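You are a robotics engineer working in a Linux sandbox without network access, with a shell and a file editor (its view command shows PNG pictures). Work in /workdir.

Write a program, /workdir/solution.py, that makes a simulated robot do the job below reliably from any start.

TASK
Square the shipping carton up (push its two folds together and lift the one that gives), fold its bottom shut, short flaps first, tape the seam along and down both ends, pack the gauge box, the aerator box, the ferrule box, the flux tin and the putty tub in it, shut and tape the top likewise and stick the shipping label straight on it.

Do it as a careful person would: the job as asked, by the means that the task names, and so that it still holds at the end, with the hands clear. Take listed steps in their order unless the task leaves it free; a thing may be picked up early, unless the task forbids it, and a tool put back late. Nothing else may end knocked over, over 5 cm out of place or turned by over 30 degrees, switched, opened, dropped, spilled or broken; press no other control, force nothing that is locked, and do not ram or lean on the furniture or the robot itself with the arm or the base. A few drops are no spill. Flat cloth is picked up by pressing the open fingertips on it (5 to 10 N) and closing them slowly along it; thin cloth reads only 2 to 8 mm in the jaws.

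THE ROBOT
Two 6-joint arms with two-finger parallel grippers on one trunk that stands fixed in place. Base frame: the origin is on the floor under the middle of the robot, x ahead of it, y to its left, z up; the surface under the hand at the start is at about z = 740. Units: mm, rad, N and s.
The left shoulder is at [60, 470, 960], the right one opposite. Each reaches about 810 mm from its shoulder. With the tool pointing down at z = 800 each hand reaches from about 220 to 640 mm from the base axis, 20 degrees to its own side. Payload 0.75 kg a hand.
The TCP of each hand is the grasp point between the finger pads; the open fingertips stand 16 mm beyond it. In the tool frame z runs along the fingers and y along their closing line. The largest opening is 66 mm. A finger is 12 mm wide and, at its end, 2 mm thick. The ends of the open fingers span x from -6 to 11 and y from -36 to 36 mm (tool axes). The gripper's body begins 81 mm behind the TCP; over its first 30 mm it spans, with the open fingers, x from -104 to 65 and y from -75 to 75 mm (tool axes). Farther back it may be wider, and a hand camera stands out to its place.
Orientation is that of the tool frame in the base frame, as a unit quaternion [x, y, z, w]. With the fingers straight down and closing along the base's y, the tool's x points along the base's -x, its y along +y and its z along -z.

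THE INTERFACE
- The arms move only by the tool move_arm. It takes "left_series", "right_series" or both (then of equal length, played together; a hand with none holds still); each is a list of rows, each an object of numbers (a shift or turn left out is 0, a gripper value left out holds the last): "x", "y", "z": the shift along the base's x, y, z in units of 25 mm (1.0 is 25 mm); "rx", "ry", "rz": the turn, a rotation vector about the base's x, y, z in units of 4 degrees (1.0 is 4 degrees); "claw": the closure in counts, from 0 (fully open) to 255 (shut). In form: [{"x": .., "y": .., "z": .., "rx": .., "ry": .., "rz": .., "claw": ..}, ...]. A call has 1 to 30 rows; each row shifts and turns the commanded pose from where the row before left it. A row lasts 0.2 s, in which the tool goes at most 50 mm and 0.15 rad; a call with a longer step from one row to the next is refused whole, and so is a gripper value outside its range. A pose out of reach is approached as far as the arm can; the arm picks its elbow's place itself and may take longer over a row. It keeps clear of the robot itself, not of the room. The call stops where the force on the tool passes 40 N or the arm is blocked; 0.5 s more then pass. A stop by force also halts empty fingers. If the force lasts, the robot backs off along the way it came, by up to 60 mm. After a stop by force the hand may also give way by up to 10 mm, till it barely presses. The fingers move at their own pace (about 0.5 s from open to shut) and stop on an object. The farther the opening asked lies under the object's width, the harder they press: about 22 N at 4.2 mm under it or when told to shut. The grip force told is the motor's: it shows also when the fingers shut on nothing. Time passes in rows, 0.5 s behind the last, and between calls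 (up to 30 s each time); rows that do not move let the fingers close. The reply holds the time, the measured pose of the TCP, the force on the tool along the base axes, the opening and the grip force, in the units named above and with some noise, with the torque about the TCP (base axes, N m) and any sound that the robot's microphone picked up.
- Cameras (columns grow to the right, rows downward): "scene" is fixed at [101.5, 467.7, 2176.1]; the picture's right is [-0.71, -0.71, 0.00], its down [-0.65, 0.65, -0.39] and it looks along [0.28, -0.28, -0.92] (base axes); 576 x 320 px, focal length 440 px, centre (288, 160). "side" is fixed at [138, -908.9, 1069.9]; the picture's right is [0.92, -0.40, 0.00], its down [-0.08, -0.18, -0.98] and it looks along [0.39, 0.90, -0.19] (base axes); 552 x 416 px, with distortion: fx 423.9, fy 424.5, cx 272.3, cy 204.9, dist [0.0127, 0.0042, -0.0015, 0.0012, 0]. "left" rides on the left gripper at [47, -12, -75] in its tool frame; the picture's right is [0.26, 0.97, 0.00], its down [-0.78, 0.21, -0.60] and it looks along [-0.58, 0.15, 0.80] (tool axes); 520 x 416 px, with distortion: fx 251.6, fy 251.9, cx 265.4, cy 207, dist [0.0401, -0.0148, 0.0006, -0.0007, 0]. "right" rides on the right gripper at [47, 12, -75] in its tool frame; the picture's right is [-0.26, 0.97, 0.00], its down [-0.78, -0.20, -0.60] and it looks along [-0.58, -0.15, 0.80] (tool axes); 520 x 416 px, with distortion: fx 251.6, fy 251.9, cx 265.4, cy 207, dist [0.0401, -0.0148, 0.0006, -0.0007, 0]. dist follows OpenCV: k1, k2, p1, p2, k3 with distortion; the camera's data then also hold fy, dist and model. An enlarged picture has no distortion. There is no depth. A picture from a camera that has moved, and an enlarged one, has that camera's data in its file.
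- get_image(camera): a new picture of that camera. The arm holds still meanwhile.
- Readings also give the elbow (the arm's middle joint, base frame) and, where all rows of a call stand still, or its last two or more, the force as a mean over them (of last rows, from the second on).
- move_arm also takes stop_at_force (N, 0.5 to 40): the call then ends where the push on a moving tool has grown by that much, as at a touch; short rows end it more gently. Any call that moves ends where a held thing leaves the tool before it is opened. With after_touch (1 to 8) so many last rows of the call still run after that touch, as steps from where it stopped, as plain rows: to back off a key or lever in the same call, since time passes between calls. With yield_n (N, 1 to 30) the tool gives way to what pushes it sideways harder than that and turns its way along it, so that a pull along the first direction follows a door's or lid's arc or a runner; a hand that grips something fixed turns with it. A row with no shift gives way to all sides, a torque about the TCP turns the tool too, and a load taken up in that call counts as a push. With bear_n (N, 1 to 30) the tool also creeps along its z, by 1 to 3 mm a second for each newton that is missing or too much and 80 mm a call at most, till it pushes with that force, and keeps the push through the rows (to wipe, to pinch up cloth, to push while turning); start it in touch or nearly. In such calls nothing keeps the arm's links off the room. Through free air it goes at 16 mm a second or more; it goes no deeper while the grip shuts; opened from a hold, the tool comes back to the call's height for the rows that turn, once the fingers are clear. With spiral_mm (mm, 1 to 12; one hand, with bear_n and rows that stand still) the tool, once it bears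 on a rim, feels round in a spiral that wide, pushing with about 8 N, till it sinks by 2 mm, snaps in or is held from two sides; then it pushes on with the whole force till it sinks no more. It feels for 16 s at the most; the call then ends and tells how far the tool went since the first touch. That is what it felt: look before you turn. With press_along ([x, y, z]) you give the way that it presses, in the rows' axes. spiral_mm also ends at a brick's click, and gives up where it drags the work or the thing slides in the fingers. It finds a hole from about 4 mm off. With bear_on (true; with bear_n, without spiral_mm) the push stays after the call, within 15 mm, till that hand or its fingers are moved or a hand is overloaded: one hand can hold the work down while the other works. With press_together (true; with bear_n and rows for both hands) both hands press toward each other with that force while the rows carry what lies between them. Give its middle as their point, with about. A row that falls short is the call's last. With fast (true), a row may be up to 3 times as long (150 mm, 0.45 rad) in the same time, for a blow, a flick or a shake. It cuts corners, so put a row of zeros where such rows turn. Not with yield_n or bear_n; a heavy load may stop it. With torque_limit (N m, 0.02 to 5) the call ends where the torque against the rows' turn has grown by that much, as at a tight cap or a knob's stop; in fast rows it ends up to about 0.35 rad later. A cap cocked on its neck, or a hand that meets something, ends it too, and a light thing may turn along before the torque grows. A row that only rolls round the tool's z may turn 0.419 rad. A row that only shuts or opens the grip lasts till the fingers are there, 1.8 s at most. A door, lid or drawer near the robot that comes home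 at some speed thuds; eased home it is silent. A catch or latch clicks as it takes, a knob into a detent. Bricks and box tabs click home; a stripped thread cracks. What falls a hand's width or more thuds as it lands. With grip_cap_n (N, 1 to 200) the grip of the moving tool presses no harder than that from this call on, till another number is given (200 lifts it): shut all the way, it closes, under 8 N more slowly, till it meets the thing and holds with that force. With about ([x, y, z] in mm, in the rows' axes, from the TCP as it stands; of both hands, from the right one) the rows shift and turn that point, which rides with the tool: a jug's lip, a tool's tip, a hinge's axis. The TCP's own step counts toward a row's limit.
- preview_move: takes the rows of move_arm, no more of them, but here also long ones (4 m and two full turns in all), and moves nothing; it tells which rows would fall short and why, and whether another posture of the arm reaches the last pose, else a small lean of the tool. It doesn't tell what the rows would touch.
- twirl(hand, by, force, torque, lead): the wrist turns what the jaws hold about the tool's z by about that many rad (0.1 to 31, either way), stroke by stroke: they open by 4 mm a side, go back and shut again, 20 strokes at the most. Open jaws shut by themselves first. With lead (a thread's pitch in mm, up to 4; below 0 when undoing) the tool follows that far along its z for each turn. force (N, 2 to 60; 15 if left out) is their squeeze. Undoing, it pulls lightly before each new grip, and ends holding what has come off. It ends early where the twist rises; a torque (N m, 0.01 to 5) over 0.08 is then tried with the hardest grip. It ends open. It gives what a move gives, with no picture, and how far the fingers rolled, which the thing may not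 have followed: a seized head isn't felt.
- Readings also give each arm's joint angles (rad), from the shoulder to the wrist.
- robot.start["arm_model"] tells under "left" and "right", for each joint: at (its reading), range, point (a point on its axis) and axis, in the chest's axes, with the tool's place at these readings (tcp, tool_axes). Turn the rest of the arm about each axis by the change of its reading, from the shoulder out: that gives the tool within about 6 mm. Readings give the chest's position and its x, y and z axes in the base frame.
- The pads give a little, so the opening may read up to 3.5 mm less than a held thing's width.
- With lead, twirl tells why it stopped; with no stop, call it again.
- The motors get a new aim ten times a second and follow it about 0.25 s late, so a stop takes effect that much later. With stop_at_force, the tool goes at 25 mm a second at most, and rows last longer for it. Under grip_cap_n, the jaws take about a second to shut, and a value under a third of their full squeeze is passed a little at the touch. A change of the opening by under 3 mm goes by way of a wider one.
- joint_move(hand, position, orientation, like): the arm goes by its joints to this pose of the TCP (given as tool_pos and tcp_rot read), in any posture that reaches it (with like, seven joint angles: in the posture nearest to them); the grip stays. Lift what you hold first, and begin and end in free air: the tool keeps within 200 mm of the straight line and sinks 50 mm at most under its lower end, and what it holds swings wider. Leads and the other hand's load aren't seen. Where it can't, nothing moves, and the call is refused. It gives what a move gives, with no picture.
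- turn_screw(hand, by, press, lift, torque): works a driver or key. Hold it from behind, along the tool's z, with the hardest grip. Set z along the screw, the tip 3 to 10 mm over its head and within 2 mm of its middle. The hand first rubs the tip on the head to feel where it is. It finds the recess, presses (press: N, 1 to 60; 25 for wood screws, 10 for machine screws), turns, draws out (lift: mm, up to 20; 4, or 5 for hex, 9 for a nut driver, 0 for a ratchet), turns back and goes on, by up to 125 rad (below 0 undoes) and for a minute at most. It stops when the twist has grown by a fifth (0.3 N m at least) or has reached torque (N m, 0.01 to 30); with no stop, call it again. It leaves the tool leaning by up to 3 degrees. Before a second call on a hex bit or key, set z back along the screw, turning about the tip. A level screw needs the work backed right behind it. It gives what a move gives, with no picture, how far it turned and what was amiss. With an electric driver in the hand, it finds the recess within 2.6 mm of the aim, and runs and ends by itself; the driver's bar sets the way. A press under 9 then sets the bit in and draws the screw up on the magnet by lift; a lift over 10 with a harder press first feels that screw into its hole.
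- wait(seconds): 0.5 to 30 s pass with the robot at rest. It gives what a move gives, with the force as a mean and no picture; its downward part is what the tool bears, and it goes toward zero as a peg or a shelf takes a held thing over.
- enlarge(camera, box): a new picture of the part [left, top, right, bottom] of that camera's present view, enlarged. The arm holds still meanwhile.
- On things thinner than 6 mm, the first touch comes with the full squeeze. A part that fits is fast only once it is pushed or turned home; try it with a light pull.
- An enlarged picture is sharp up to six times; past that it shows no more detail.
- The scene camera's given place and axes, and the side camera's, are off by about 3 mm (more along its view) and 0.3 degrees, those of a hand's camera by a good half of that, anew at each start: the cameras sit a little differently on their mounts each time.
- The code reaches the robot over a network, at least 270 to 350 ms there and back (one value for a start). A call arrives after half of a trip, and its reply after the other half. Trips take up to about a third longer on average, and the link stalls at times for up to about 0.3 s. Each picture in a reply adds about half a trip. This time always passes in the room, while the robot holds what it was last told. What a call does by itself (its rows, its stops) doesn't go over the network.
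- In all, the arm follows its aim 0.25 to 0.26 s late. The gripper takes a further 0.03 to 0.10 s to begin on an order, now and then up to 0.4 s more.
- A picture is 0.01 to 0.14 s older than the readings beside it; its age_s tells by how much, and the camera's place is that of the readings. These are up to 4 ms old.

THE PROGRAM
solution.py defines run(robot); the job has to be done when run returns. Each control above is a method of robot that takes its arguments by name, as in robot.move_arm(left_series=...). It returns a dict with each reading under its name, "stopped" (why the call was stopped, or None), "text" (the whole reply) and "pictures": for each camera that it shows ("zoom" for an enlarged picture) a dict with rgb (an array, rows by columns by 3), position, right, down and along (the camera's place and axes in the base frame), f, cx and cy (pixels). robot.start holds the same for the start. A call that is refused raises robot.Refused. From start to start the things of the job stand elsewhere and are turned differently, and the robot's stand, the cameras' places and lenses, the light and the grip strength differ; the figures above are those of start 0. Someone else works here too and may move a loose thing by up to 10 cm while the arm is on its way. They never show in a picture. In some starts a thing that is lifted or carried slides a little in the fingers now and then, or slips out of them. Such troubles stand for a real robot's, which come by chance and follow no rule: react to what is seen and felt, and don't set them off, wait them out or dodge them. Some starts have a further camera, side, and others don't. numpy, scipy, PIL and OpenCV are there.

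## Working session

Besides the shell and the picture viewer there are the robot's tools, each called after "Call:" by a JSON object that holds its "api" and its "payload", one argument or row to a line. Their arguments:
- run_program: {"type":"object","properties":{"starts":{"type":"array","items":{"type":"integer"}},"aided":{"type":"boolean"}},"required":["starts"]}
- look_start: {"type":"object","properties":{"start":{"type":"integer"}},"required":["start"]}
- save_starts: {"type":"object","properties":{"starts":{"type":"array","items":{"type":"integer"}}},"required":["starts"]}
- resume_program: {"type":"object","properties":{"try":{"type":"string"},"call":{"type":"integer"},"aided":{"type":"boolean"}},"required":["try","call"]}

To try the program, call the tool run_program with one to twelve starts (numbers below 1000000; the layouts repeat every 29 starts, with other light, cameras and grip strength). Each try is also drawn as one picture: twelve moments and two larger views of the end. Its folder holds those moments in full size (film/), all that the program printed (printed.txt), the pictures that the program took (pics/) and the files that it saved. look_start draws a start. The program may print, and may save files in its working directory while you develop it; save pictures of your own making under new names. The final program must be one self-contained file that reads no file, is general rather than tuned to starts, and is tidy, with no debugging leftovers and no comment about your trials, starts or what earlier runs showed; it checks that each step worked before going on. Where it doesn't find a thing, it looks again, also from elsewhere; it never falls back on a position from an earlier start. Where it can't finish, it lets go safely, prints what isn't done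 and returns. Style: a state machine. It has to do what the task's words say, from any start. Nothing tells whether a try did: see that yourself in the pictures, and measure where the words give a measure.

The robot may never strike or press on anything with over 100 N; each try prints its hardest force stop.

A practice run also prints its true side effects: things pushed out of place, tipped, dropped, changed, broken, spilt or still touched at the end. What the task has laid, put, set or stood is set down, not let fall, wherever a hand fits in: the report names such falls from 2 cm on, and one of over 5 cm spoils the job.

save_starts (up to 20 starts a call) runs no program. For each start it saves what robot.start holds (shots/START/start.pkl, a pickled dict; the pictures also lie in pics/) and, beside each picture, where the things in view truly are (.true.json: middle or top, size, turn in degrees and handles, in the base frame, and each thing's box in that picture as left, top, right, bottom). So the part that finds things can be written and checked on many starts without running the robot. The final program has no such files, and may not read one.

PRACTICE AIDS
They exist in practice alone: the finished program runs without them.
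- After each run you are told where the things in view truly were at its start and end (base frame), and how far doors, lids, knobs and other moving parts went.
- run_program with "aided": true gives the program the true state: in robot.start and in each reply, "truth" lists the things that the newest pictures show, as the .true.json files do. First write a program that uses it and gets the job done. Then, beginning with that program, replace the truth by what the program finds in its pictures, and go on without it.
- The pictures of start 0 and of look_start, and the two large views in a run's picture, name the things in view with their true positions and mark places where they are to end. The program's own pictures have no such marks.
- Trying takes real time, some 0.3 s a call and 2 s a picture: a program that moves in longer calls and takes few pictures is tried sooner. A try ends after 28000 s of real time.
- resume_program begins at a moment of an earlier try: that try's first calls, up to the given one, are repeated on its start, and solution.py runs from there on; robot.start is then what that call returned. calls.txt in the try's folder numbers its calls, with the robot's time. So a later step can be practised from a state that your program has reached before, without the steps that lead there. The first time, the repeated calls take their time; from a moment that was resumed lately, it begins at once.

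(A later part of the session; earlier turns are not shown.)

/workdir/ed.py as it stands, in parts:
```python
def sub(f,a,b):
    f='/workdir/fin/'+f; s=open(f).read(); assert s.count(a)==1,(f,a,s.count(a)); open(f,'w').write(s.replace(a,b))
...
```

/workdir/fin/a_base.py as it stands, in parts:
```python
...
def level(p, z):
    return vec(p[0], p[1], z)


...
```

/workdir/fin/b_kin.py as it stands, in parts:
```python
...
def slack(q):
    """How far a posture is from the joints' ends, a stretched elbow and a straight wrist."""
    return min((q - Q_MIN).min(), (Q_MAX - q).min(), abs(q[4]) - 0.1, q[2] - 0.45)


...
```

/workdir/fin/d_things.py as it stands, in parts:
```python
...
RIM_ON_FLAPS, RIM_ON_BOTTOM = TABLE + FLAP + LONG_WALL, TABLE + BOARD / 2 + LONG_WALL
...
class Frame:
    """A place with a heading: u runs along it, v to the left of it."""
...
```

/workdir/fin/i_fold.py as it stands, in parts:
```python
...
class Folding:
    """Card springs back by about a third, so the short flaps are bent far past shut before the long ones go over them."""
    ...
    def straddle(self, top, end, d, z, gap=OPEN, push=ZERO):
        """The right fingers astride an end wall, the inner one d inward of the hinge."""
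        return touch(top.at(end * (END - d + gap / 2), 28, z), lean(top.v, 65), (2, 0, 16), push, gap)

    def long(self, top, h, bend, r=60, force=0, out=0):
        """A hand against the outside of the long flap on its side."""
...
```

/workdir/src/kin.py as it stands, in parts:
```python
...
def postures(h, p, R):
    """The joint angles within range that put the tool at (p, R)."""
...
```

```bash
cd /workdir && cat fin/i_fold.py fin/j_turn.py fin/k_tape.py fin/l_label.py
```

```text
# ---------------------------------------------------------------- folding the flaps

class Folding:
    """Card springs back by about a third, so the short flaps are bent far past shut before the long ones go over them."""

    # Bend of a short flap, how far from its hinge it is pushed, and how hard.
    ARC = ((0, 64, 1), (25, 62, 4), (50, 56, 5), (72, 46, 7), (92, 36, 9))

    def __init__(self, rig, eye):
        self.rig, self.eye, self.carton = rig, eye, eye.things['carton']

    def pin(self, top, d, z, push=ZERO):
        """The left fingertips on the near short flap, d inward of its hinge."""
        return touch(top.at(d - END, 42, z), lean(top.u, 45), (9, 0, 16), push, 10)

    def straddle(self, top, end, d, z, gap=OPEN, push=ZERO):
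        """The right fingers astride an end wall, the inner one d inward of the hinge."""
        return touch(top.at(end * (END - d + gap / 2), 28, z), lean(top.v, 65), (2, 0, 16), push, gap)

    def long(self, top, h, bend, r=60, force=0, out=0):
        """A hand against the outside of the long flap on its side."""
        inward = -SIGN[h] * top.v
        off = Z * sin(bend) - inward * cos(bend)
        point = top.origin - SIDE * inward + r * (Z * cos(bend) + inward * sin(bend)) + (2 + out) * off
        if h == LEFT:
            return touch(point - 45 * top.u + 8 * cos(bend) * off, lean(top.u, 45), (9 * sin(bend), 0, 16), -force * off, 0)
        return touch(point - 55 * top.u, lean(top.v, 45), (6 * sin(bend), 0, 16), -force * off, 40)

    def shorts(self, top):
        """Folds both short flaps, squeezes the far one and leaves the left hand holding the near one down."""
        rig = self.rig
        arc = [(r * sin(a) - 3 * cos(a), r * cos(a) - 2, f * cos(a), f * sin(a)) for a, r, f in self.ARC]
        longs = lambda h: [self.long(top, h, -15, out=20), self.long(top, h, 90)]
        rig.enter(RIGHT, [self.straddle(top, 1, -28, 140), self.straddle(top, 1, -28, 62), self.straddle(top, 1, 37, -33)])
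        rig.enter(LEFT, [self.pin(top, -50, 140), self.pin(top, -18, 62), self.pin(top, 25, -10), *longs(LEFT)])
        rig.move({LEFT: [self.pin(top, -40, 100), self.pin(top, -20, 62)], RIGHT: self.straddle(top, 1, -28, 62)})
        rig.settle(*SIDES)
        rig.follow({LEFT: [self.pin(top, d, z, f * top.u - g * Z) for d, z, f, g in arc],
                    RIGHT: [self.straddle(top, 1, d - max(0, z - 36) / 3, z, push=-f * top.u - g * Z) for d, z, f, g in arc]}, step=12)
        rig.go(LEFT, self.pin(top, 28, -12, -16 * Z), step=6)
        self.squeeze(top, 1)

    def squeeze(self, top, end):
        """Presses a short flap down to the inside of its wall, and holds it till the crease sets."""
        rig, out = self.rig, end * top.u
        rig.follow({RIGHT: [self.straddle(top, end, 37, -18, push=3 * out - 7 * Z),
                            self.straddle(top, end, 37, -33, push=4 * out - 5 * Z)]}, step=8)
        rig.follow({RIGHT: [self.straddle(top, end, 30, -33, 44, -4 * Z), self.straddle(top, end, 19, -33, 20, -3 * Z)]},
                   step=3, still=1)
        rig.wait(12)
        rig.go(RIGHT, *(self.straddle(top, end, 37, z) for z in (-33, 20, 125)), step=15)

    def unpin(self, top):
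        self.rig.go(LEFT, self.pin(top, 20, 8), self.pin(top, -30, 45), self.pin(top, -30, 110), step=20)

    def longs(self, top, *hands, force=9):
        """Folds the long flaps on these hands' sides and keeps pressing them."""
        rig = self.rig
        ready = {h: self.long(top, h, min(self.carton.x[7 if h == LEFT else 6], 0), out=20) for h in hands}
        rig.move({h: [shifted(pose, 65 * Z), pose] for h, pose in ready.items()}, step=25)
        rig.settle(*hands)
        steps = ((0, 60, 2), (15, 60, 5), (30, 60, 6), (45, 60, 6), (60, 60, 6), (75, 58, 7), (90, 55, force))
        rig.move({h: [self.long(top, h, *step) for step in steps] for h in hands}, step=8, still=1)

    def finish(self, top):
        rig = self.rig
        if max(rig.arm[h].miss()[2] for h in SIDES) > 12 or min(rig.arm[h].miss()[2] for h in SIDES) < -12:
            raise Trouble('the long flaps do not lie flat')
        rig.wait(12)
        rig.move({h: [self.long(top, h, 70, force=3), self.long(top, h, 45), self.long(top, h, 35),
                      shifted(self.long(top, h, 35), 60 * Z)] for h in SIDES}, step=12)
        self.carton.x[4:] = 80, 85, 54, 54
        self.eye.enter_up('carton')

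    def bottom(self, top):
        """The empty carton is light, so both short flaps are set for good and the long ones pushed against each other."""
        rig = self.rig
        self.shorts(top)
        self.unpin(top)
        rig.go(LEFT, self.pin(top, -90, 130)._replace(p=self.pin(top, -90, 130).p + 90 * top.v))
        rig.go(RIGHT, self.straddle(top, -1, 37, 125), self.straddle(top, -1, 37, 40))
        rig.settle(RIGHT)
        self.squeeze(top, -1)
        rig.go(RIGHT, shifted(self.long(top, RIGHT, 0, out=20), 65 * Z))
        self.longs(top, *SIDES)
        self.finish(top)

    def top(self, top):
        """The items are under the near short flap, so it is held down till one long flap lies over it."""
        self.shorts(top)
        self.longs(top, RIGHT, force=16)
        self.unpin(top)
        self.longs(top, LEFT)
        self.finish(top)

    def splay(self, top):
        """Bends the long flaps outward, to let the hand in."""
        rig = self.rig

        def pose(h, bend, clear=0, up=0, force=0):
            out = SIGN[h] * top.v
            on = out * cos(bend) - Z * sin(bend)
            point = top.origin + (SIDE + 55 * sin(bend)) * out + (55 * cos(bend) + 2 + up) * Z - (clear + 18 * cos(bend)) * on
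            return touch(point, aim(-Z * sin(70) - out * cos(70), x=-out), TIP, force * on, 0)

        for h in SIDES:
            rig.enter(h, [pose(h, 0, -40, 80), pose(h, 0, 15, 70), pose(h, 0, 15), pose(h, 98)])
        rig.move({h: pose(h, 0, 15, 55) for h in SIDES})
        rig.settle(*SIDES)
        rig.move({h: [pose(h, 0, 15)] + [pose(h, a, force=min(5, a / 6)) for a in (0, 20, 40, 60, 80, 98)] for h in SIDES}, step=10)
        rig.wait(3)
        rig.move({h: [pose(h, 70), pose(h, 40), pose(h, 35, up=100)] for h in SIDES}, step=20)
        self.carton.x[6:], self.carton.spread = -52, (20, 20, 6, 2, 3, 3, 10, 10)
        self.eye.enter_up('carton')


# ---------------------------------------------------------------- turning the carton over and carrying it

class Carrying:
    """Holds the carton between the open fingertips of both hands, pressed on its long walls."""

    WALL = SIDE + BOARD / 2

    def __init__(self, rig, eye):
        self.rig, self.eye, self.carton = rig, eye, eye.things['carton']

    def turn_over(self):
        rig, at = self.rig, self.carton.frame(RIM_ON_FLAPS - LONG_WALL / 2 - 15)
        goal = Frame(level(PACKING_PLACE.origin, RIM_ON_BOTTOM - LONG_WALL / 2 + 15), PACKING_PLACE.yaw)

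        def pose(h, k, way, roll, force=9, out=0, up=0):
            frame = at.toward(goal, k)
            turn, dip, off = rot(frame.v, way * 180 * k), 35 * cos(180 * k), SIGN[h] * frame.v
            R = aim(-off * cos(dip) - turn @ Z * sin(dip), y=roll * turn @ frame.u)
            corner = 2.5 + 8.5 * np.clip(-4 * R[:, 0] @ off, -1, 1)
            point = frame.at(0, SIGN[h] * (self.WALL + out), up + 80 * max(0, sin(180 * k)) ** 0.5)
            return touch(point, R, (corner, 0, 16), -force * off, OPEN)

        def plan(h, *how):
            return ([pose(h, 0, *how, 0, 60, 120), pose(h, 0, *how, 0, 40, 20), pose(h, 0, *how, 0, 12), pose(h, 0, *how, 0),
                     pose(h, 0, *how), pose(h, 0, *how, up=30)] + [pose(h, k / 12, *how) for k in range(1, 12)]
                    + [pose(h, 1, *how, up=25), pose(h, 1, *how), pose(h, 1, *how, 0, 10), pose(h, 1, *how, 0, 40, 40),
                       pose(h, 1, *how, 0, 60, 170)])

        marks = {(h, way, roll): rig.rate(h, plan(h, way, roll), ('carton',))[0] for h in SIDES for way in (1, -1) for roll in (1, -1)}
        way = max((1, -1), key=lambda k: min(max(marks[h, k, 1], marks[h, k, -1]) for h in SIDES))
        plans = {h: plan(h, way, max((1, -1), key=lambda roll: marks[h, way, roll])) for h in SIDES}
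        part = lambda i, k: {h: plans[h][i:k] for h in SIDES}
        for h in SIDES:
            rig.enter(h, plans[h])
        rig.move(part(1, 3))
        rig.settle(*SIDES)
        rig.move(part(3, 5), step=5, still=1)
        rig.move(part(5, -4), step=15, turn=5)
        rig.move(part(-4, -3), step=5, still=1)
        self.carton.become(standing_carton(RIM_ON_BOTTOM), (*goal.origin[:2], goal.yaw, 90, 0, 0, 0, 0), (20, 20, 6, 2, 4, 4, 4, 4))
        self.eye.enter_up('carton')
        rig.move(part(-3, None), step=15)

    def carry(self, goal, height):
        """Takes the standing carton to a place; long flaps that hang outward are pushed up first."""
        rig, at = self.rig, self.carton.frame(height)
        splayed = self.carton.x[6:].min() < -35

        def pose(h, k, force=0, out=0, up=0):
            frame = at.toward(Frame(level(goal.origin, height), goal.yaw), k)
            off = SIGN[h] * frame.v
            return touch(frame.at(0, SIGN[h] * (self.WALL + out), up), lean(-off, 32), (-6, 0, 16), -force * off, OPEN)

        def both(*steps):
            return {h: [pose(h, *step) for step in steps] for h in SIDES}

        for h, plan in both((0, 0, 100, 150), (0, 0, 90, 62), (0,), (1,), (1, 0, 80, 150)).items():
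            rig.enter(h, plan)
        if splayed:
            rig.move(both((0, 0, 90, 62)))
            rig.move(both((0, 0, 45, 70), (0, 3, 20, 90), (0, 6, -4, 100)), step=10, still=5)
            self.carton.x[6:] = -15
        rig.move(both((0, 0, 50, 80), (0, 0, 30, 10), (0, 0, 12)), step=15)
        rig.settle(*SIDES, rounds=1)
        rig.move(both((0,), (0, 11)), step=5, still=1)
        rig.move(both((0, 11, 0, 10), (1, 11, 0, 10), (1, 11, 0, -3)), step=12, turn=4, still=1)
        self.carton.x[:3] = *goal.origin[:2], goal.yaw
        self.eye.enter_up('carton')
        rig.move(both((1, 0, 10), (1, 0, 60, 40), (1, 0, 80, 150)), step=15)

# ---------------------------------------------------------------- taping

class Taping:
    """The right hand runs the gun up one end, along the seam and down the other; the left holds the carton."""

    DIP, GRIP = 48, 40   # the fingers' slant to the handle, and their place on it

    def __init__(self, rig, eye):
        self.rig, self.eye, self.arm = rig, eye, rig.arm[RIGHT]
        self.home = None      # where the gun lay
        self.in_hand = None   # its axes in the tool's

    def grasps(self, gun, along):
        """Ways down to the handle and up again."""
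        grasp = Pose(gun.at(along, 0, -2), aim(gun.u * cos(self.DIP) - Z * sin(self.DIP), x=gun.u), ZERO, OPEN)
        return [[shifted(grasp, 180 * Z + aside * gun.v), shifted(grasp, 75 * Z + 0.4 * aside * gun.v),
                 shifted(grasp, 45 * Z), grasp] for aside in (0, -40, 40, -80, 80)]

    def take(self):
        rig, thing = self.rig, self.eye.things['gun']
        for _ in range(4):
            gun = self.eye.find('gun')
            plans = self.grasps(Frame(level(gun.origin, GUN_LEVEL), gun.yaw), self.GRIP)
            i = rig.enter(RIGHT, *plans)
            rig.go(RIGHT, plans[i][1], step=20, still=2)
            if self.eye.glance('gun', RIGHT, 25) and thing.frame().apart(gun) < 25:
                break
        else:
            raise Trouble('the tape gun does not keep its place')
        seen = thing.frame(GUN_LEVEL)
        self.home = self.home or seen
        high, low, over, grasp = self.grasps(seen, self.GRIP)[i]
        rig.go(RIGHT, over, step=15)
        rig.settle(RIGHT)
        rig.go(RIGHT, grasp, step=10)
        rig.settle(RIGHT)
        if not rig.clasp(RIGHT, 22):
            rig.grip({RIGHT: OPEN})
            rig.go(RIGHT, over, high)
            raise Trouble('the fingers missed the handle of the tape gun')
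        rig.room.pop('gun', None)
        self.arm.weight = 2.5
        rig.go(RIGHT, *[pose._replace(gap=None) for pose in (over, low, high)], step=15, still=3)
        self.measure()

    def measure(self):
        """Finds how the gun sits in the fingers."""
        if not self.rig.holds(RIGHT, 22):
            raise Trouble('the tape gun has left the fingers')
        axes = aim(X * cos(self.DIP) - Z * sin(self.DIP), x=X).T
        self.arm.point, self.in_hand = self.eye.held_gun(axes, vec(self.GRIP, 0, -2))
        self.arm.held = (np.column_stack([self.arm.point + GUN_BALLS[:, :3] @ self.in_hand.T, GUN_BALLS[:, 3]]),)

    def put_back(self):
        rig = self.rig
        self.measure()
        along = float((-self.arm.point @ self.in_hand + ROLLER)[0])
        plans = [[pose._replace(gap=None) for pose in plan] for plan in self.grasps(self.home, along)]
        self.arm.point = TIP
        high, low, over, grasp = plans[rig.enter(RIGHT, *plans)]
        rig.go(RIGHT, low, over, step=15)
        rig.settle(RIGHT)
        self.arm.weight = 0.0
        rig.go(RIGHT, shifted(grasp, 1 * Z), step=6, still=1)
        rig.grip({RIGHT: OPEN})
        self.arm.let_go()
        rig.go(RIGHT, over, low, high, step=20)
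        self.eye.things['gun'].x[:] = *self.home.origin[:2], self.home.yaw
        self.eye.enter_up('gun')

    def roller(self, top, s, z, slant, along=0.0, down=0.0):
        """The pose with the roller s along the stroke and z over the carton's top, pushing as given."""
        nose = rot(top.v, slant) @ -Z
        R = np.column_stack([nose, np.cross(-top.v, nose), -top.v]) @ self.in_hand.T
        return touch(top.at(-s, 0, z), R, self.arm.point, -along * top.u - down * Z)

    def roll(self, top, steps):
        """Goes through the steps and makes up after each for what the roller is off along the free axes."""
        for free, *step in steps:
            self.rig.go(RIGHT, self.roller(top, *step), step=5, turn=3)
            miss = rot(Z, -top.yaw) @ self.arm.miss()
            self.rig.nudge(RIGHT, 0.7 * rot(Z, top.yaw) @ (miss * [axis in free for axis in 'uvz']))

    def holds(self, top):
        """The left hand on both flaps at the seam's end, on its way from there, and on the far flap's edge."""
        seam = touch(top.at(-85, 0), lean(top.u, 45), (9, 0, 16), -14 * Z, OPEN)
        aside = touch(top.at(-15, 66), lean(heading(top.yaw - 55), 50) @ rot(Z, -90), TIP, -16 * Z, 0)
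        return seam, [shifted(seam, 30 * Z), shifted(aside, 45 * Z - 30 * top.u), shifted(aside, 20 * Z)], aside

    def hold(self, top):
        rig = self.rig
        seam, between, aside = self.holds(top)
        rig.enter(LEFT, [shifted(seam, 100 * Z), seam, *between, aside])
        rig.go(LEFT, shifted(seam, 70 * Z))
        rig.settle(LEFT)
        rig.go(LEFT, shifted(seam, 27 * Z)._replace(push=-4 * Z), seam, step=8, still=1)

    def stroke(self, top):
        rig = self.rig
        rig.enter(RIGHT, [self.roller(top, *k) for k in ((-165, 50, -25), (-165, -30, -15), (-150, -44, -3),
                                                         (-116, 12, -17), (146, 10, -50), (132, -42, -58))])
        self.measure()
        rig.go(RIGHT, self.roller(top, -165, -30, -15), self.roller(top, -150, -44, -3), step=15)
        rig.settle(RIGHT, rounds=3)
        rig.heard.clear()
        self.roll(top, [('vz', -130, -40, -3, 4), ('vz', -130, -28, -5, 4),
                        ('vz', -130, -10, -9, 4), ('v', -127, 6, -15, 3, 2), ('v', -116, 12, -17, 2, 6),
                        ('uv', -80, 12, -18, 2, 7), ('uv', -50, 12, -20, 2, 7), ('uv', -25, 12, -22, 2, 7)])
        _, between, aside = self.holds(top)
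        rig.go(LEFT, *between, step=15)
        rig.settle(LEFT)
        rig.go(LEFT, aside, step=8, still=1)
        self.roll(top, [('uv', 20, 12, -28, 2, 7), ('uv', 65, 12, -34, 2, 7), ('uv', 105, 12, -40, 2, 7),
                        ('uv', 130, 12, -45, 2, 7), ('v', 146, 3, -52, 1, 4), ('v', 132, -3, -58, -3, 3),
                        ('v', 132, -18, -58, -4, 3), ('v', 132, -32, -58, -4, 3)])
        whole = 'rip' in ' '.join(rig.heard) and 'snap' not in ' '.join(rig.heard)
        self.roll(top, [('uvz', 175, -45, -50), ('uvz', 190, 0, -45)])
        rig.go(RIGHT, self.roller(top, 150, 70, -30), step=15)
        rig.go(RIGHT, shifted(self.roller(top, 60, 90, -30), -120 * top.v))
        rig.go(LEFT, shifted(aside, 40 * Z), shifted(aside, 120 * Z + 80 * top.v), step=20)
        return whole


# ---------------------------------------------------------------- the label

class Labelling:
    """The right hand takes the label by its free end, lays it on the near flap and rubs it down."""

    ACROSS = -40   # from the seam to the label's middle

    def __init__(self, rig, eye):
        self.rig, self.eye, self.arm = rig, eye, rig.arm[RIGHT]
        self.roll = None

    def hand(self, frame, dip, roll):
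        return lean(frame.u, dip) @ rot(Z, roll)

    def picks(self, label, roll):
        pinch = touch(label.at(-37, 0, 2), self.hand(label, 33, roll), gap=40)
        return [shifted(pinch, 70 * Z - 70 * label.u), shifted(pinch, 4 * Z - 35 * label.u), pinch,
                shifted(pinch, 15 * Z - 10 * label.u), shifted(pinch, 100 * Z - 100 * label.u)]

    def lays(self, top, roll):
        R = self.hand(top, 30, roll)
        arc = [touch(top.at(55 - 89 * cos(a), self.ACROSS, 89 * sin(a)), R) for a in (55, 45, 35, 25, 15, 6)]
        return [shifted(arc[0], 50 * Z), shifted(arc[0], 20 * Z), *arc]

    def take(self, top):
        rig, thing = self.rig, self.eye.things['label']
        for _ in range(4):
            self.eye.find('label')
            label = thing.frame(TABLE + FEEDER[2])
            self.roll = max((90, -90), key=lambda k: min(rig.rate(RIGHT, self.picks(label, k))[0],
                                                         rig.rate(RIGHT, self.lays(top, k))[0]))
            rig.enter(RIGHT, self.picks(label, self.roll))
            rig.settle(RIGHT, rounds=1, within=0)
            if self.eye.glance('label', RIGHT, 25) and thing.frame(label.origin[2]).apart(label) < 25:
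                break
        else:
            raise Trouble('the label does not keep its place')
        _, before, pinch, up, away = self.picks(thing.frame(label.origin[2]), self.roll)
        rig.go(RIGHT, before, step=15)
        rig.settle(RIGHT)
        rig.go(RIGHT, pinch, step=8)
        rig.settle(RIGHT)
        rig.grip({RIGHT: 0})
        rig.go(RIGHT, up._replace(gap=None), step=4)
        rig.go(RIGHT, away._replace(gap=None), step=10)
        self.arm.held = (np.array([[0, 0, 50, 40]]),)

    def lay(self, top):
        rig = self.rig
        high, over, *arc = self.lays(top, self.roll)
        rig.enter(RIGHT, [high, over, *arc])
        rig.go(RIGHT, over, step=15)
        rig.settle(RIGHT, rounds=3)
        rig.follow({RIGHT: arc}, step=5)
        rig.go(RIGHT, shifted(arc[-1], 5 * Z)._replace(gap=12), still=2)
        rig.go(RIGHT, shifted(arc[-1], 5 * Z - 40 * top.u), shifted(arc[-1], 60 * Z - 50 * top.u), step=4)
        self.arm.let_go()
```

```bash
cd /workdir && cat fin/y_job.py fin/dev.py dry2.py mk2.sh ed.py last.sh
```

```text
# ---------------------------------------------------------------- the job

class Job:
    """Each state looks at how things stand, does its part and names the next state."""

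    TRIES = 4

    def __init__(self, robot):
        self.rig = rig = Rig(robot)
        self.eye = eye = Eye(rig)
        self.carton = eye.things['carton']
        self.packing, self.squaring, self.folding = Packing(rig, eye), Squaring(rig, eye), Folding(rig, eye)
        self.carrying, self.taping, self.labelling = Carrying(rig, eye), Taping(rig, eye), Labelling(rig, eye)
        self.rim, self.calibrated = RIM_ON_FLAPS, set()

    def survey(self):
        rig, eye = self.rig, self.eye
        rig.room['unseen'] = [upright((600, 0, TABLE), 0, (700, 1300, 200))]
        eye.rest(*SIDES)
        del rig.room['unseen']
        for names, middle, reach in ((('signboard', 'gun', 'carton', 'label'), (500, 0), 700), (ITEMS, (480, 200), 330)):
            picture = eye.look(SCENE, np.array([[*middle, TABLE]]), reach)
            for name in names:
                eye.spot(name, picture, 330)
        for name, thing in eye.things.items():
            if thing.found:
                eye.glance(name, SCENE, 30)
        return 'calibrate'

    def calibrate(self):
        for h in SIDES:
            if h not in self.calibrated:
                self.eye.calibrate(h)
                self.calibrated.add(h)
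        for name, thing in self.eye.things.items():
            if not thing.found:
                self.eye.find(name)
        return 'clear'

    def clear(self):
        self.eye.find('carton')
        self.packing.clear(self.squaring.lane())
        return 'slide'

    def slide(self):
        self.eye.rest(*SIDES)
        at, site = self.eye.find('carton'), self.squaring.site()
        if site.apart(at) < 5:
            return 'square'
        self.squaring.slide(site)
        return 'slide'

    def square(self):
        self.squaring.open()
        self.eye.find('carton')
        if self.carton.x[3] < 48:
            raise Trouble('the carton has not opened')
        return 'stand'

    def stand(self):
        self.squaring.stand()
        return 'place'

    def place(self):
        self.eye.rest(*SIDES)
        if self.eye.find('carton').apart(FOLDING_PLACE) < 25:
            return 'fold'
        self.squaring.place()
        return 'place'

    def fold(self):
        self.eye.rest(*SIDES)
        self.eye.find('carton')
        (self.folding.bottom if self.rim == RIM_ON_FLAPS else self.folding.top)(self.carton.frame(self.rim))
        return 'tape'

    def tape(self):
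        self.eye.rest(*SIDES)
        self.taping.take()
        self.eye.find('carton')
        top = self.carton.frame(self.rim + BOARD / 2)
        self.taping.hold(top)
        whole = self.taping.stroke(top)
        self.carton.x[4:] = 90
        self.eye.enter_up('carton')
        self.taping.put_back()
        return 'turn' if self.rim == RIM_ON_FLAPS else 'label'

    def turn(self):
        self.eye.rest(*SIDES)
        self.eye.find('carton')
        self.carrying.turn_over()
        self.rim = RIM_ON_BOTTOM
        return 'splay'

    def splay(self):
        self.eye.rest(*SIDES)
        self.eye.find('carton')
        self.folding.splay(self.carton.frame(self.rim))
        self.eye.rest(*SIDES)
        return 'pack'

    def pack(self):
        left = [name for name in SLOTS if name not in self.packing.packed]
        if not left:
            return 'carry'
        self.packing.pack(left[0])
        return 'pack'

    def carry(self):
        self.eye.rest(*SIDES)
        if self.eye.find('carton').apart(FOLDING_PLACE) < 30:
            return 'fold'
        self.carrying.carry(FOLDING_PLACE, self.rim - 40)
        return 'carry'

    def label(self):
        self.eye.rest(*SIDES)
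        self.eye.find('carton')
        self.labelling.take(self.carton.frame(self.rim + BOARD / 2))
        self.eye.find('carton')
        self.labelling.lay(self.carton.frame(self.rim + BOARD / 2))
        self.eye.rest(*SIDES)
        return None

    def run(self, state='survey'):
        while state:
            state = getattr(self, state)()

# ---------------------------------------------------------------- DEV
import pickle, traceback, sys, types
_m = sys.modules['_sol'] = types.ModuleType('_sol')
for _c in (Pose, Box, Frame): _c.__module__ = '_sol'; setattr(_m, _c.__name__, _c)
np.set_printoptions(suppress=True, linewidth=200, precision=2)
TRUTH = {}; COUNT = [0]; MARKS = {}; CAMS = {}
_call = Rig.call
def call(self, name, **k):
    COUNT[0] += 1; r = _call(self, name, **k)
    for t in r.get('truth') or []: TRUTH[t['name']] = t
    if name == 'get_image': CAMS[k['camera']] = r['pictures'][k['camera']]
    s = f"== {COUNT[0]} {name} " + (str(len(next(iter(k.values())))) + ' ' + ''.join(h[0] for h in k) if name == 'move_arm' else k.get('camera', ''))
    if 'left_tool_pos' in r:
        s += f" t{r['t']}"
        for h, a in self.arm.items():
            if h + '_series' in k or k.get('hand') == h: s += f"\n   {h[0]} p{(a.pose().p + a.pose().R @ a.point).round()} miss{a.miss().round()} r{angle(a.pose().R, a.goal.R):.0f} trim{a.trim.round()} F{np.round(r[h + '_contact_force'])} push{a.goal.push.round()} w{a.width} q{a.joints}"
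        s += ''.join('\n   !! ' + l[:200] for l in r['text'].split('\n') if l.startswith(('heard', 'stopped')) or 'reach' in l or 'body' in l)
    open('log.txt', 'a').write(s + '\n'); return r
Rig.call = call
def flaps():
    ab = lambda k: ''.join(w[0] for w in k.split()[2:4])
    return ' '.join(f"{ab(k)}={t['now']:.0f}" for k, t in sorted(TRUTH.items()) if 'now' in t and abs(t['now']) > .9 and ab(k) not in ('bw', 'rw')) + ' ' + str([TRUTH.get('shipping carton', {}).get(k) for k in ('centre', 'yaw', 'tilt')])
def note(*a): s = ' '.join(map(str, a)); print(f'[{COUNT[0]}]', s); open('log.txt', 'a').write('## ' + s + '\n')
def peek(rig, P, w=200, cam='side'):
    if cam not in rig.robot.start.get('pictures', {cam: 0}) and cam not in CAMS and not RESUMED: cam = 'scene'; w = w * .6
    if cam not in CAMS: rig.call('get_image', camera=cam)
    c = CAMS[cam]; H, W = c['rgb'].shape[:2]; d = P - np.array(c['position']); x = c['cx'] + c['f'] * (d @ c['right']) / (d @ c['along']); y = c['cy'] + c['f'] * (d @ c['down']) / (d @ c['along']); hh = w * H / W
    x = min(max(x - w / 2, 0), W - w); y = min(max(y - hh / 2, 0), H - hh); rig.call('enlarge', camera=cam, box=[float(x), float(y), float(x + w), float(y + hh)]); note('peek', flaps())
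RESUMED = False
def mark(name, **state):
    if 'rig' in state: state['rig'].wait(.5)
    MARKS[name] = pickle.dumps({k: ({h: a.__dict__ for h, a in v.arm.items()}, v.room) if isinstance(v, Rig) else v for k, v in state.items()} | {'count': COUNT[0], 'truth': TRUTH}); pickle.dump(MARKS, open('marks.pkl', 'wb')); note('MARK', name)

def resume(robot, run, name):
    global RESUMED
    RESUMED = True; st = pickle.loads(pickle.load(open(f'/workdir/runs/{run}/marks.pkl', 'rb'))[name]); COUNT[0] = st.pop('count')
    if 'left_tool_pos' not in robot.start: robot.start = robot.wait(seconds=.5); COUNT[0] += 1
    rig = Rig(robot); arms, rig.room = st.pop('rig'); TRUTH.update(st.pop('truth'))
    for h, a in rig.arm.items(): a.__dict__.update(arms[h]); a.read(robot.start)
    return rig, st

OUT = []
_roll = Taping.roll
def roll(self, top, steps):
    for s in steps:
        n = len(self.rig.heard); _roll(self, top, [s]); p = self.arm.pose(); OUT.append(' '.join(map(str, [*(top.of(p.p + p.R @ self.arm.point) * vec(-1, 1, 1)).round().astype(int), *self.rig.heard[n:]])).replace('snap', 'SNAP'))
Taping.roll = roll
"""Kinematic dry run of the job on a layout: python3 dry2.py start [-v]"""
from vl import *
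import types,traceback
def dry(S,verbose=False):
    st=pickle.load(open(f'shots/{S}/start.pkl','rb')); T=truth(S); LOG={}; now=['']
    class Rob:
        start=st; Refused=KeyError; t=0; n=0
        def __init__(s): s.r=dict(st,stopped=None,text=''); s.pose={h:Pose(np.array(st[h+'_tool_pos']),Rotation.from_quat(st[h+'_tcp_rot']).as_matrix()) for h in SIDES}; s.q={h:np.array(st[h+'_joint angles'])[[0,1,3,4,5,6]] for h in SIDES}
        def put(s,h,pose,q=None):
            s.pose[h]=pose; q=posture_near(h,pose,s.q[h] if q is None else q); sw=np.abs(q-s.q[h]).max(); s.q[h]=q
            s.r[h+'_tool_pos']=pose.p; s.r[h+'_tcp_rot']=Rotation.from_matrix(pose.R).as_quat(); s.r[h+'_joint angles']=np.insert(q,2,0)
            L=LOG.setdefault(now[0],{}); upd=lambda k,v:L.__setitem__(k,min(L.get(k,999),v))
            upd('lim'+h[0],min((q-Q_MIN).min(),(Q_MAX-q).min(),q[2]-.35)); upd('swing'+h[0],.6-sw); a=job.rig.arm[h]; b=arm_balls(h,q,a.gap,a.held)
            upd('arms',clearance(b,[],arm_balls(OTHER[h],s.q[OTHER[h]],job.rig.arm[OTHER[h]].gap,job.rig.arm[OTHER[h]].held)))
            for n,boxes in job.rig.room.items():
                if n not in('lane','carton') and not(n in ITEMS and now[0] in('clear','pack')): upd(h[0]+':'+n[:5],clearance(b[6:] if n in('table','gun','label') else b,boxes))
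        def move_arm(s,**k):
            s.n+=1; s.t+=.9
            for i in range(len(next(iter(k.values())))):
                s.t+=.2
                for h in SIDES:
                    if h+'_series' in k:
                        w=k[h+'_series'][i]; s.put(h,Pose(s.pose[h].p+25*vec(*[w.get(a,0) for a in 'xyz']),spin(np.radians([4*w.get('r'+a,0) for a in 'xyz']))@s.pose[h].R))
            return dict(s.r)
        def joint_move(s,hand,position,orientation,like): print('JUMP',now[0]); s.put(hand,Pose(np.array(position),Rotation.from_quat(orientation).as_matrix()),np.array(like)[[0,1,3,4,5,6]]); return dict(s.r)
        def wait(s,seconds): s.t+=seconds; return dict(s.r)
    Arm.command=lambda self,pose:(setattr(self,'q',posture_near(self.side,pose,self.q)),Pose(pose.p,pose.R))[1]
    rob=Rob(); job=Job(rob); eye=job.eye; Rig.holds=lambda *a:True; Rig.nudge=lambda *a:None
    P=Picture(st['pictures']['scene']); P.develop(*eye.table[SCENE]); sb=eye.things['signboard']; sb.x=eye.match(P,sb,250,sb.turns).x
    for n,t in eye.things.items():
        k=T.get({'carton':'shipping carton','label':'shipping label'}.get(n,n))
        if k: t.x[:3]=*k['centre'][:2],wrap(k['yaw']+90,180) if n=='label' else k['yaw']
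        elif n=='gun':
            f=eye.match(P,t,200,[10]); t.x[:]=f.x if f else {1:(405,-574,10),14:(405,-524,10)}.get(S,(405,-524,10))
        elif n in ITEMS: print('no',n)
        t.found=True; eye.enter_up(n)
    eye.look=lambda *a:None; eye.spot=lambda n,*a:(eye.enter_up(n),True)[1]; eye.adjust=lambda *a:None
    def held(axes,grip): R=axes@rot(Y,12); return R@(ROLLER-grip+vec(8,0,0)),R
    eye.held_gun=held; moved=[]; _f=job.packing.fetch; job.packing.fetch=lambda n:(_f(n),moved.append(n[:2]+str(job.packing.place(n).origin[:2].round().astype(int).tolist())))
    state='survey'; out=[]
    try:
        for _ in range(60):
            now[0]=state+('2' if job.rim==RIM_ON_BOTTOM and state in('fold','tape') else '')
            if state=='square': out.append('site%s'%job.carton.x[:3].round().astype(int).tolist())
            state=getattr(job,state)()
            if not state: break
    except Trouble as e: out.append(f'TROUBLE {now[0]}: {e}')
    except Exception: traceback.print_exc()
    bad=[f"{s}({' '.join(f'{k}={v:.2f}' if k[:3] in('lim','swi') else f'{k}={v:.0f}' for k,v in L.items() if v<(0 if k[:3] in('lim','swi') else 3))})" for s,L in LOG.items()]
    print(S,f't{rob.t:.0f}',*moved,*out,'|',*[b for b in bad if '()' not in b],flush=True)
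    return job
if __name__=='__main__':
    for S in sys.argv[1:]: dry(int(S))
#!/bin/bash
cd /workdir; cat fin/[a-y]_*.py fin/dev.py "$@" > solution.py; python3 -m py_compile solution.py
def sub(f,a,b):
    f='/workdir/fin/'+f; s=open(f).read(); assert s.count(a)==1,(f,a,s.count(a)); open(f,'w').write(s.replace(a,b))
def cut(f,a,b,new):
    f='/workdir/fin/'+f; s=open(f).read(); i=s.index(a); j=s.index(b,i) if b else len(s); open(f,'w').write(s[:i]+new+s[j:])
#!/bin/bash
# usage: last.sh cols scale [pattern]
cd /workdir; rm -f m.png; d=$(ls -d runs/* | tail -1); echo $d; date
[ -z "$NOP" ] && cut -c1-230 $d/printed.txt
f=$(ls $d/pics/*.png | grep -v '/000_' | grep -E "${3:-.}" | tail -${4:-30}); echo $f | sed "s#$d/pics/##g"; python3 mont.py $1 $2 $f
```

```bash
cd /workdir && cat vl.py | head -40 && cat > t32.py <<'E'
from vl import *
F=Folding.__new__(Folding)
for rim in (RIM_ON_FLAPS,RIM_ON_BOTTOM):
  top=Frame(level(FOLDING_PLACE.origin,rim),FOLDING_PLACE.yaw)
  for nm,h,P in [('s1',RIGHT,F.straddle(top,1,-28,140)),('s1b',RIGHT,F.straddle(top,1,-28,110)),('s2',RIGHT,F.straddle(top,1,-28,62)),('s3',RIGHT,F.straddle(top,1,37,-33)),('s4',RIGHT,F.straddle(top,1,37,125)),('s5',RIGHT,F.straddle(top,-1,37,125)),('s6',RIGHT,F.straddle(top,-1,37,-33)),
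     ('p1',LEFT,F.pin(top,-50,140)),('p2',LEFT,F.pin(top,25,-10)),('l1',LEFT,F.long(top,LEFT,-15,out=20)),('l2',LEFT,F.long(top,LEFT,90)),('r1',RIGHT,F.long(top,RIGHT,-15,out=20)),('r2',RIGHT,F.long(top,RIGHT,90))]:
    print(rim,nm,*[f'{q.round(2)} {slack(q):.2f}' for q in postures(h,P)])
E
python3 t32.py; cat exp/e12.py | head -80
```

```text
import os; os.environ['OMP_NUM_THREADS']='1'; os.environ['OPENBLAS_NUM_THREADS']='1'
import glob as _g
exec(''.join(open(f).read() for f in sorted(_g.glob('/workdir/fin/[a-y]_*.py'))))
import json,glob,pickle,time,sys
from PIL import Image
np.set_printoptions(suppress=True, precision=1, linewidth=220)
def data(path):
    j=json.load(open(path.replace('.png','.json'))); j['rgb']=np.array(Image.open(path).convert('RGB'))
    if 'dist' in j and any(j['dist']): j['rgb']=cv2.undistort(j['rgb'],np.array([[j['f'],0,j['cx']-.5],[0,j['f'],j['cy']-.5],[0,0,1]]),np.array(j['dist']))
    return j
def truth(s):
    T={}
    for f in glob.glob(f'shots/{s}/pics/000_*.true.json'): T.update({t['name']:t for t in json.load(open(f))['things']})
    return T
def draw(im,pic,parts,k=1,col=(0,255,255)):
    m=fill([(pic.pixel(p)+.5)*k-.5 for p in parts],pic.size*k).astype(np.uint8); im[(m-cv2.erode(m,np.ones((3,3))))>0]=col
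def tile(ims,cols,out='m.png'):
    h=max(i.shape[0] for i in ims); w=max(i.shape[1] for i in ims); rows=(len(ims)+cols-1)//cols
    W=np.zeros((rows*h,cols*w,3),np.uint8)
    for k,i in enumerate(ims):
        if i.ndim==2: i=np.dstack([(i*255).astype(np.uint8)]*3)
        W[(k//cols)*h:(k//cols)*h+i.shape[0],(k%cols)*w:(k%cols)*w+i.shape[1]]=i
    Image.fromarray(W).save(out)
926.0 s1 [ 0.5  0.8  0.3  0.2  1.7 -0.6] -0.17 [ 0.5  0.8  0.3 -2.9 -1.7  2.6] -0.17
926.0 s1b [ 0.5  0.7  0.5  0.2  1.5 -0.6] 0.07 [ 0.5  0.7  0.5 -2.9 -1.5  2.5] 0.07
926.0 s2 [ 0.5  0.7  0.8  0.3  1.3 -0.7] 0.36 [ 0.5  0.7  0.8 -2.9 -1.3  2.5] 0.17
926.0 s3 [ 0.6  0.6  1.3  0.3  0.9 -0.7] 0.66 [ 0.6  0.6  1.3 -2.9 -0.9  2.5] 0.18
926.0 s4 [ 0.6  0.5  0.8  0.2  1.4 -0.5] 0.40 [ 0.6  0.5  0.8 -2.9 -1.4  2.6] 0.13
926.0 s5 [ 1.1  0.2  1.3  0.   1.2 -0. ] 0.83 [ 1.1  0.2  1.3 -3.1 -1.2  3.1] -0.08
926.0 s6 [ 1.1  0.4  1.7  0.   0.7 -0. ] 0.59 [ 1.1  0.4  1.7 -3.1 -0.7  3.1] -0.07
926.0 p1 [ 1.4  0.1  1.6 -0.7  1.   1.1] 0.92 [ 1.4  0.1  1.6  2.5 -1.  -2. ] 0.59
926.0 p2 [ 1.2  0.4  1.6 -0.9  0.7  1.3] 0.56 [ 1.2  0.4  1.6  2.3 -0.7 -1.8] 0.56
926.0 l1 [ 1.   0.3  1.6 -0.7  0.6  0.9] 0.50 [ 1.   0.3  1.6  2.5 -0.6 -2.2] 0.50
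926.0 l2 [ 1.2  0.5  1.4 -0.7  0.7  1.1] 0.62 [ 1.2  0.5  1.4  2.4 -0.7 -2. ] 0.62
926.0 r1 [ 0.8 -0.3  2.4  0.6  0.4 -0.8] 0.32 [ 0.8 -0.3  2.4 -2.5 -0.4  2.4] 0.32
926.0 r2 [ 0.8  0.1  2.1  0.7  0.2 -0.8] 0.15 [ 0.8  0.1  2.1 -2.4 -0.2  2.3] 0.15
842.75 s1 [ 0.5  0.7  0.8  0.3  1.3 -0.7] 0.38 [ 0.5  0.7  0.8 -2.9 -1.3  2.5] 0.17
842.75 s1b [ 0.5  0.7  0.9  0.3  1.2 -0.7] 0.49 [ 0.5  0.7  0.9 -2.9 -1.2  2.5] 0.18
842.75 s2 [ 0.5  0.7  1.1  0.3  1.1 -0.7] 0.53 [ 0.5  0.7  1.1 -2.9 -1.1  2.4] 0.20
842.75 s3 [ 0.6  0.7  1.4  0.3  0.7 -0.7] 0.54 [ 0.6  0.7  1.4 -2.8 -0.7  2.4] 0.24
842.75 s4 [ 0.6  0.5  1.2  0.2  1.1 -0.6] 0.71 [ 0.6  0.5  1.2 -2.9 -1.1  2.6] 0.15
842.75 s5 [ 1.1  0.3  1.5  0.   0.9 -0. ] 0.81 [ 1.1  0.3  1.5 -3.1 -0.9  3.1] -0.07
842.75 s6 [ 1.1  0.5  1.7  0.   0.5 -0. ] 0.36 [ 1.1  0.5  1.7 -3.1 -0.5  3.1] -0.06
842.75 p1 [ 1.4  0.2  1.8 -0.8  0.8  1.3] 0.73 [ 1.4  0.2  1.8  2.3 -0.8 -1.8] 0.73
842.75 p2 [ 1.2  0.6  1.7 -1.1  0.5  1.7] 0.44 [ 1.2  0.6  1.7  2.  -0.5 -1.5] 0.44
842.75 l1 [ 1.   0.4  1.8 -0.9  0.4  1.3] 0.33 [ 1.   0.4  1.8  2.2 -0.4 -1.9] 0.33
842.75 l2 [ 1.2  0.7  1.4 -0.9  0.6  1.4] 0.48 [ 1.2  0.7  1.4  2.2 -0.6 -1.8] 0.48
842.75 r1 [ 0.8 -0.1  2.5  1.6  0.2 -1.8] 0.13 [ 0.8 -0.1  2.5 -1.6 -0.2  1.3] 0.13
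842.75 r2 [ 0.8  0.3  2.2  2.1  0.2 -2.2] 0.08 [ 0.8  0.3  2.2 -1.1 -0.2  0.9] 0.08
def ang(b, name): return b.truth[f'shipping carton {name} flap']['now']
def lean(d, e): return aim(d * cos(e) - Z * sin(e), x=-(d * sin(e) + Z * cos(e)))
def close(b, end='bottom'):
    C, u, v = box(b); O = vec(C[0], C[1], C[2] + 50.5); look = lambda: (b.zp('side', O, 200), b.carton()); see = lambda: (b.pic('scene'), b.carton())
    P = lambda i, j, z: O + i * u + j * v + z * Z
    def L(d, j, z, g, F=0, e=45): return pt(P(d - 116.5, j, z), lean(u, e), (9, 0, 16), -F * Z) + (g,)
    def Rs(d, z, g=66): return pt(P(116.5 - d + g / 2, 33, z), lean(v, 65), (2, 0, 16)) + (g,)
    def Rl(j, z, F=0, i=35, e=45): return pt(P(i, j - 83, z), lean(v, e), (6, 0, 16), -F * Z) + (30,)
    arc = [(-18, 60), (-4, 60), (22, 54), (35, 33), (32, 10), (25, -6)]
    squeeze = [Rs(35, -33), Rs(19, -33, 21)]
    near = [Rl(-22, 60), Rl(-4, 60), Rl(22, 57), Rl(42, 43), Rl(52, 22), Rl(50, 3.5, 8)]
    far = [L(25, 83 - 33 - j, z, 66, F) for j, z, F in ((-25, 58, 0), (20, 58, 0), (42, 44, 0), (52, 22, 0), (50, 3.5, 10))]
    b.enter('left', [L(-70, 38, 130, 20), L(-18, 38, 60, 20), L(25, 38, -10, 20)] + far); b.enter('right', [Rs(-40, 150), Rs(-30, 60)] + squeeze + [Rs(35, 130), Rl(-30, 130)] + near)
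    b.path({'left': [L(-40, 38, 60, 20), L(-18, 38, 60, 20)], 'right': [Rs(-40, 60), Rs(-28, 60)]}); b.settle()
    b.path({'left': [L(d, 38, z, 20) for d, z in arc], 'right': [Rs(d - 3 - 8 * max(0, z - 36) / 24, z) for d, z in arc]}, step=12, still=1); b.show('short'); look()
    b.path({'left': [L(22, 38, -12, 20, 10)]}, step=6)
    b.path({'right': squeeze[:1]}, step=8, still=1); b.show('deep'); see()
    b.path({'right': squeeze[1:]}, step=2, still=2); b.show('squeeze', ['right']); look(); b.call('wait', seconds=15); b.carton()
    b.path({'right': [Rs(35, -33), Rs(35, 20), Rs(35, 125)]}, step=15); see()
    if ang(b, 'right ' + end) < 84 and not DRY: return False
    b.mark('shorts')
    b.path({'right': [Rl(-30, 125), near[0]]}); b.settle(['right'])
    b.path({'right': near[1:]}, step=8, still=1); b.show('near'); look()
    if ang(b, 'front ' + end) < 80 and not DRY: return False
    b.path({'left': [L(20, 38, 8, 20), L(-30, 38, 40, 20), L(-30, 75, 58, 66), far[0]]}, step=20)
    b.path({'left': far[1:]}, step=8, still=1); b.show('far'); look()
    if ang(b, 'back ' + end) < 80 and not DRY: return False
    b.path({'right': [Rl(40, 40), Rl(-60, 120)]}); see(); b.mark('hold'); return True
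def run(robot):
    global RESUME
    RESUME = ('018_start15', 'placed') if not DRY else None; b = Bot(robot)
    try:
        if close(b): take_gun(b, 52); tape(b, -25)
    finally: b.save()
DRY = False
```

```bash
cd /workdir && python3 - <<'E'
from ed import *
sub('i_fold.py','self.straddle(top, 1, -28, 140)','self.straddle(top, 1, -28, 100)')
E
time python3 dry2.py 15 0
```

```text
15 t1149 pu[587, 392] fe[431, 392] site[488, -7, -87] | calibrate(swingl=-0.64) clear(l:table=-8) stand(l:trunk=0) tape(r:table=-41) turn(swingr=-0.04) pack(l:table=-1) tape2(r:table=-41)
0 t1199 pu[500, 465] fe[596, 441] site[480, 50, -90] | clear(l:table=-7) square(l:gauge=-0) stand(l:trunk=-0) tape(r:table=-41) turn(swingr=-0.04) pack(l:table=-1) tape2(r:table=-41)
real	0m30.032s
user	0m29.874s
sys	0m0.112s
```

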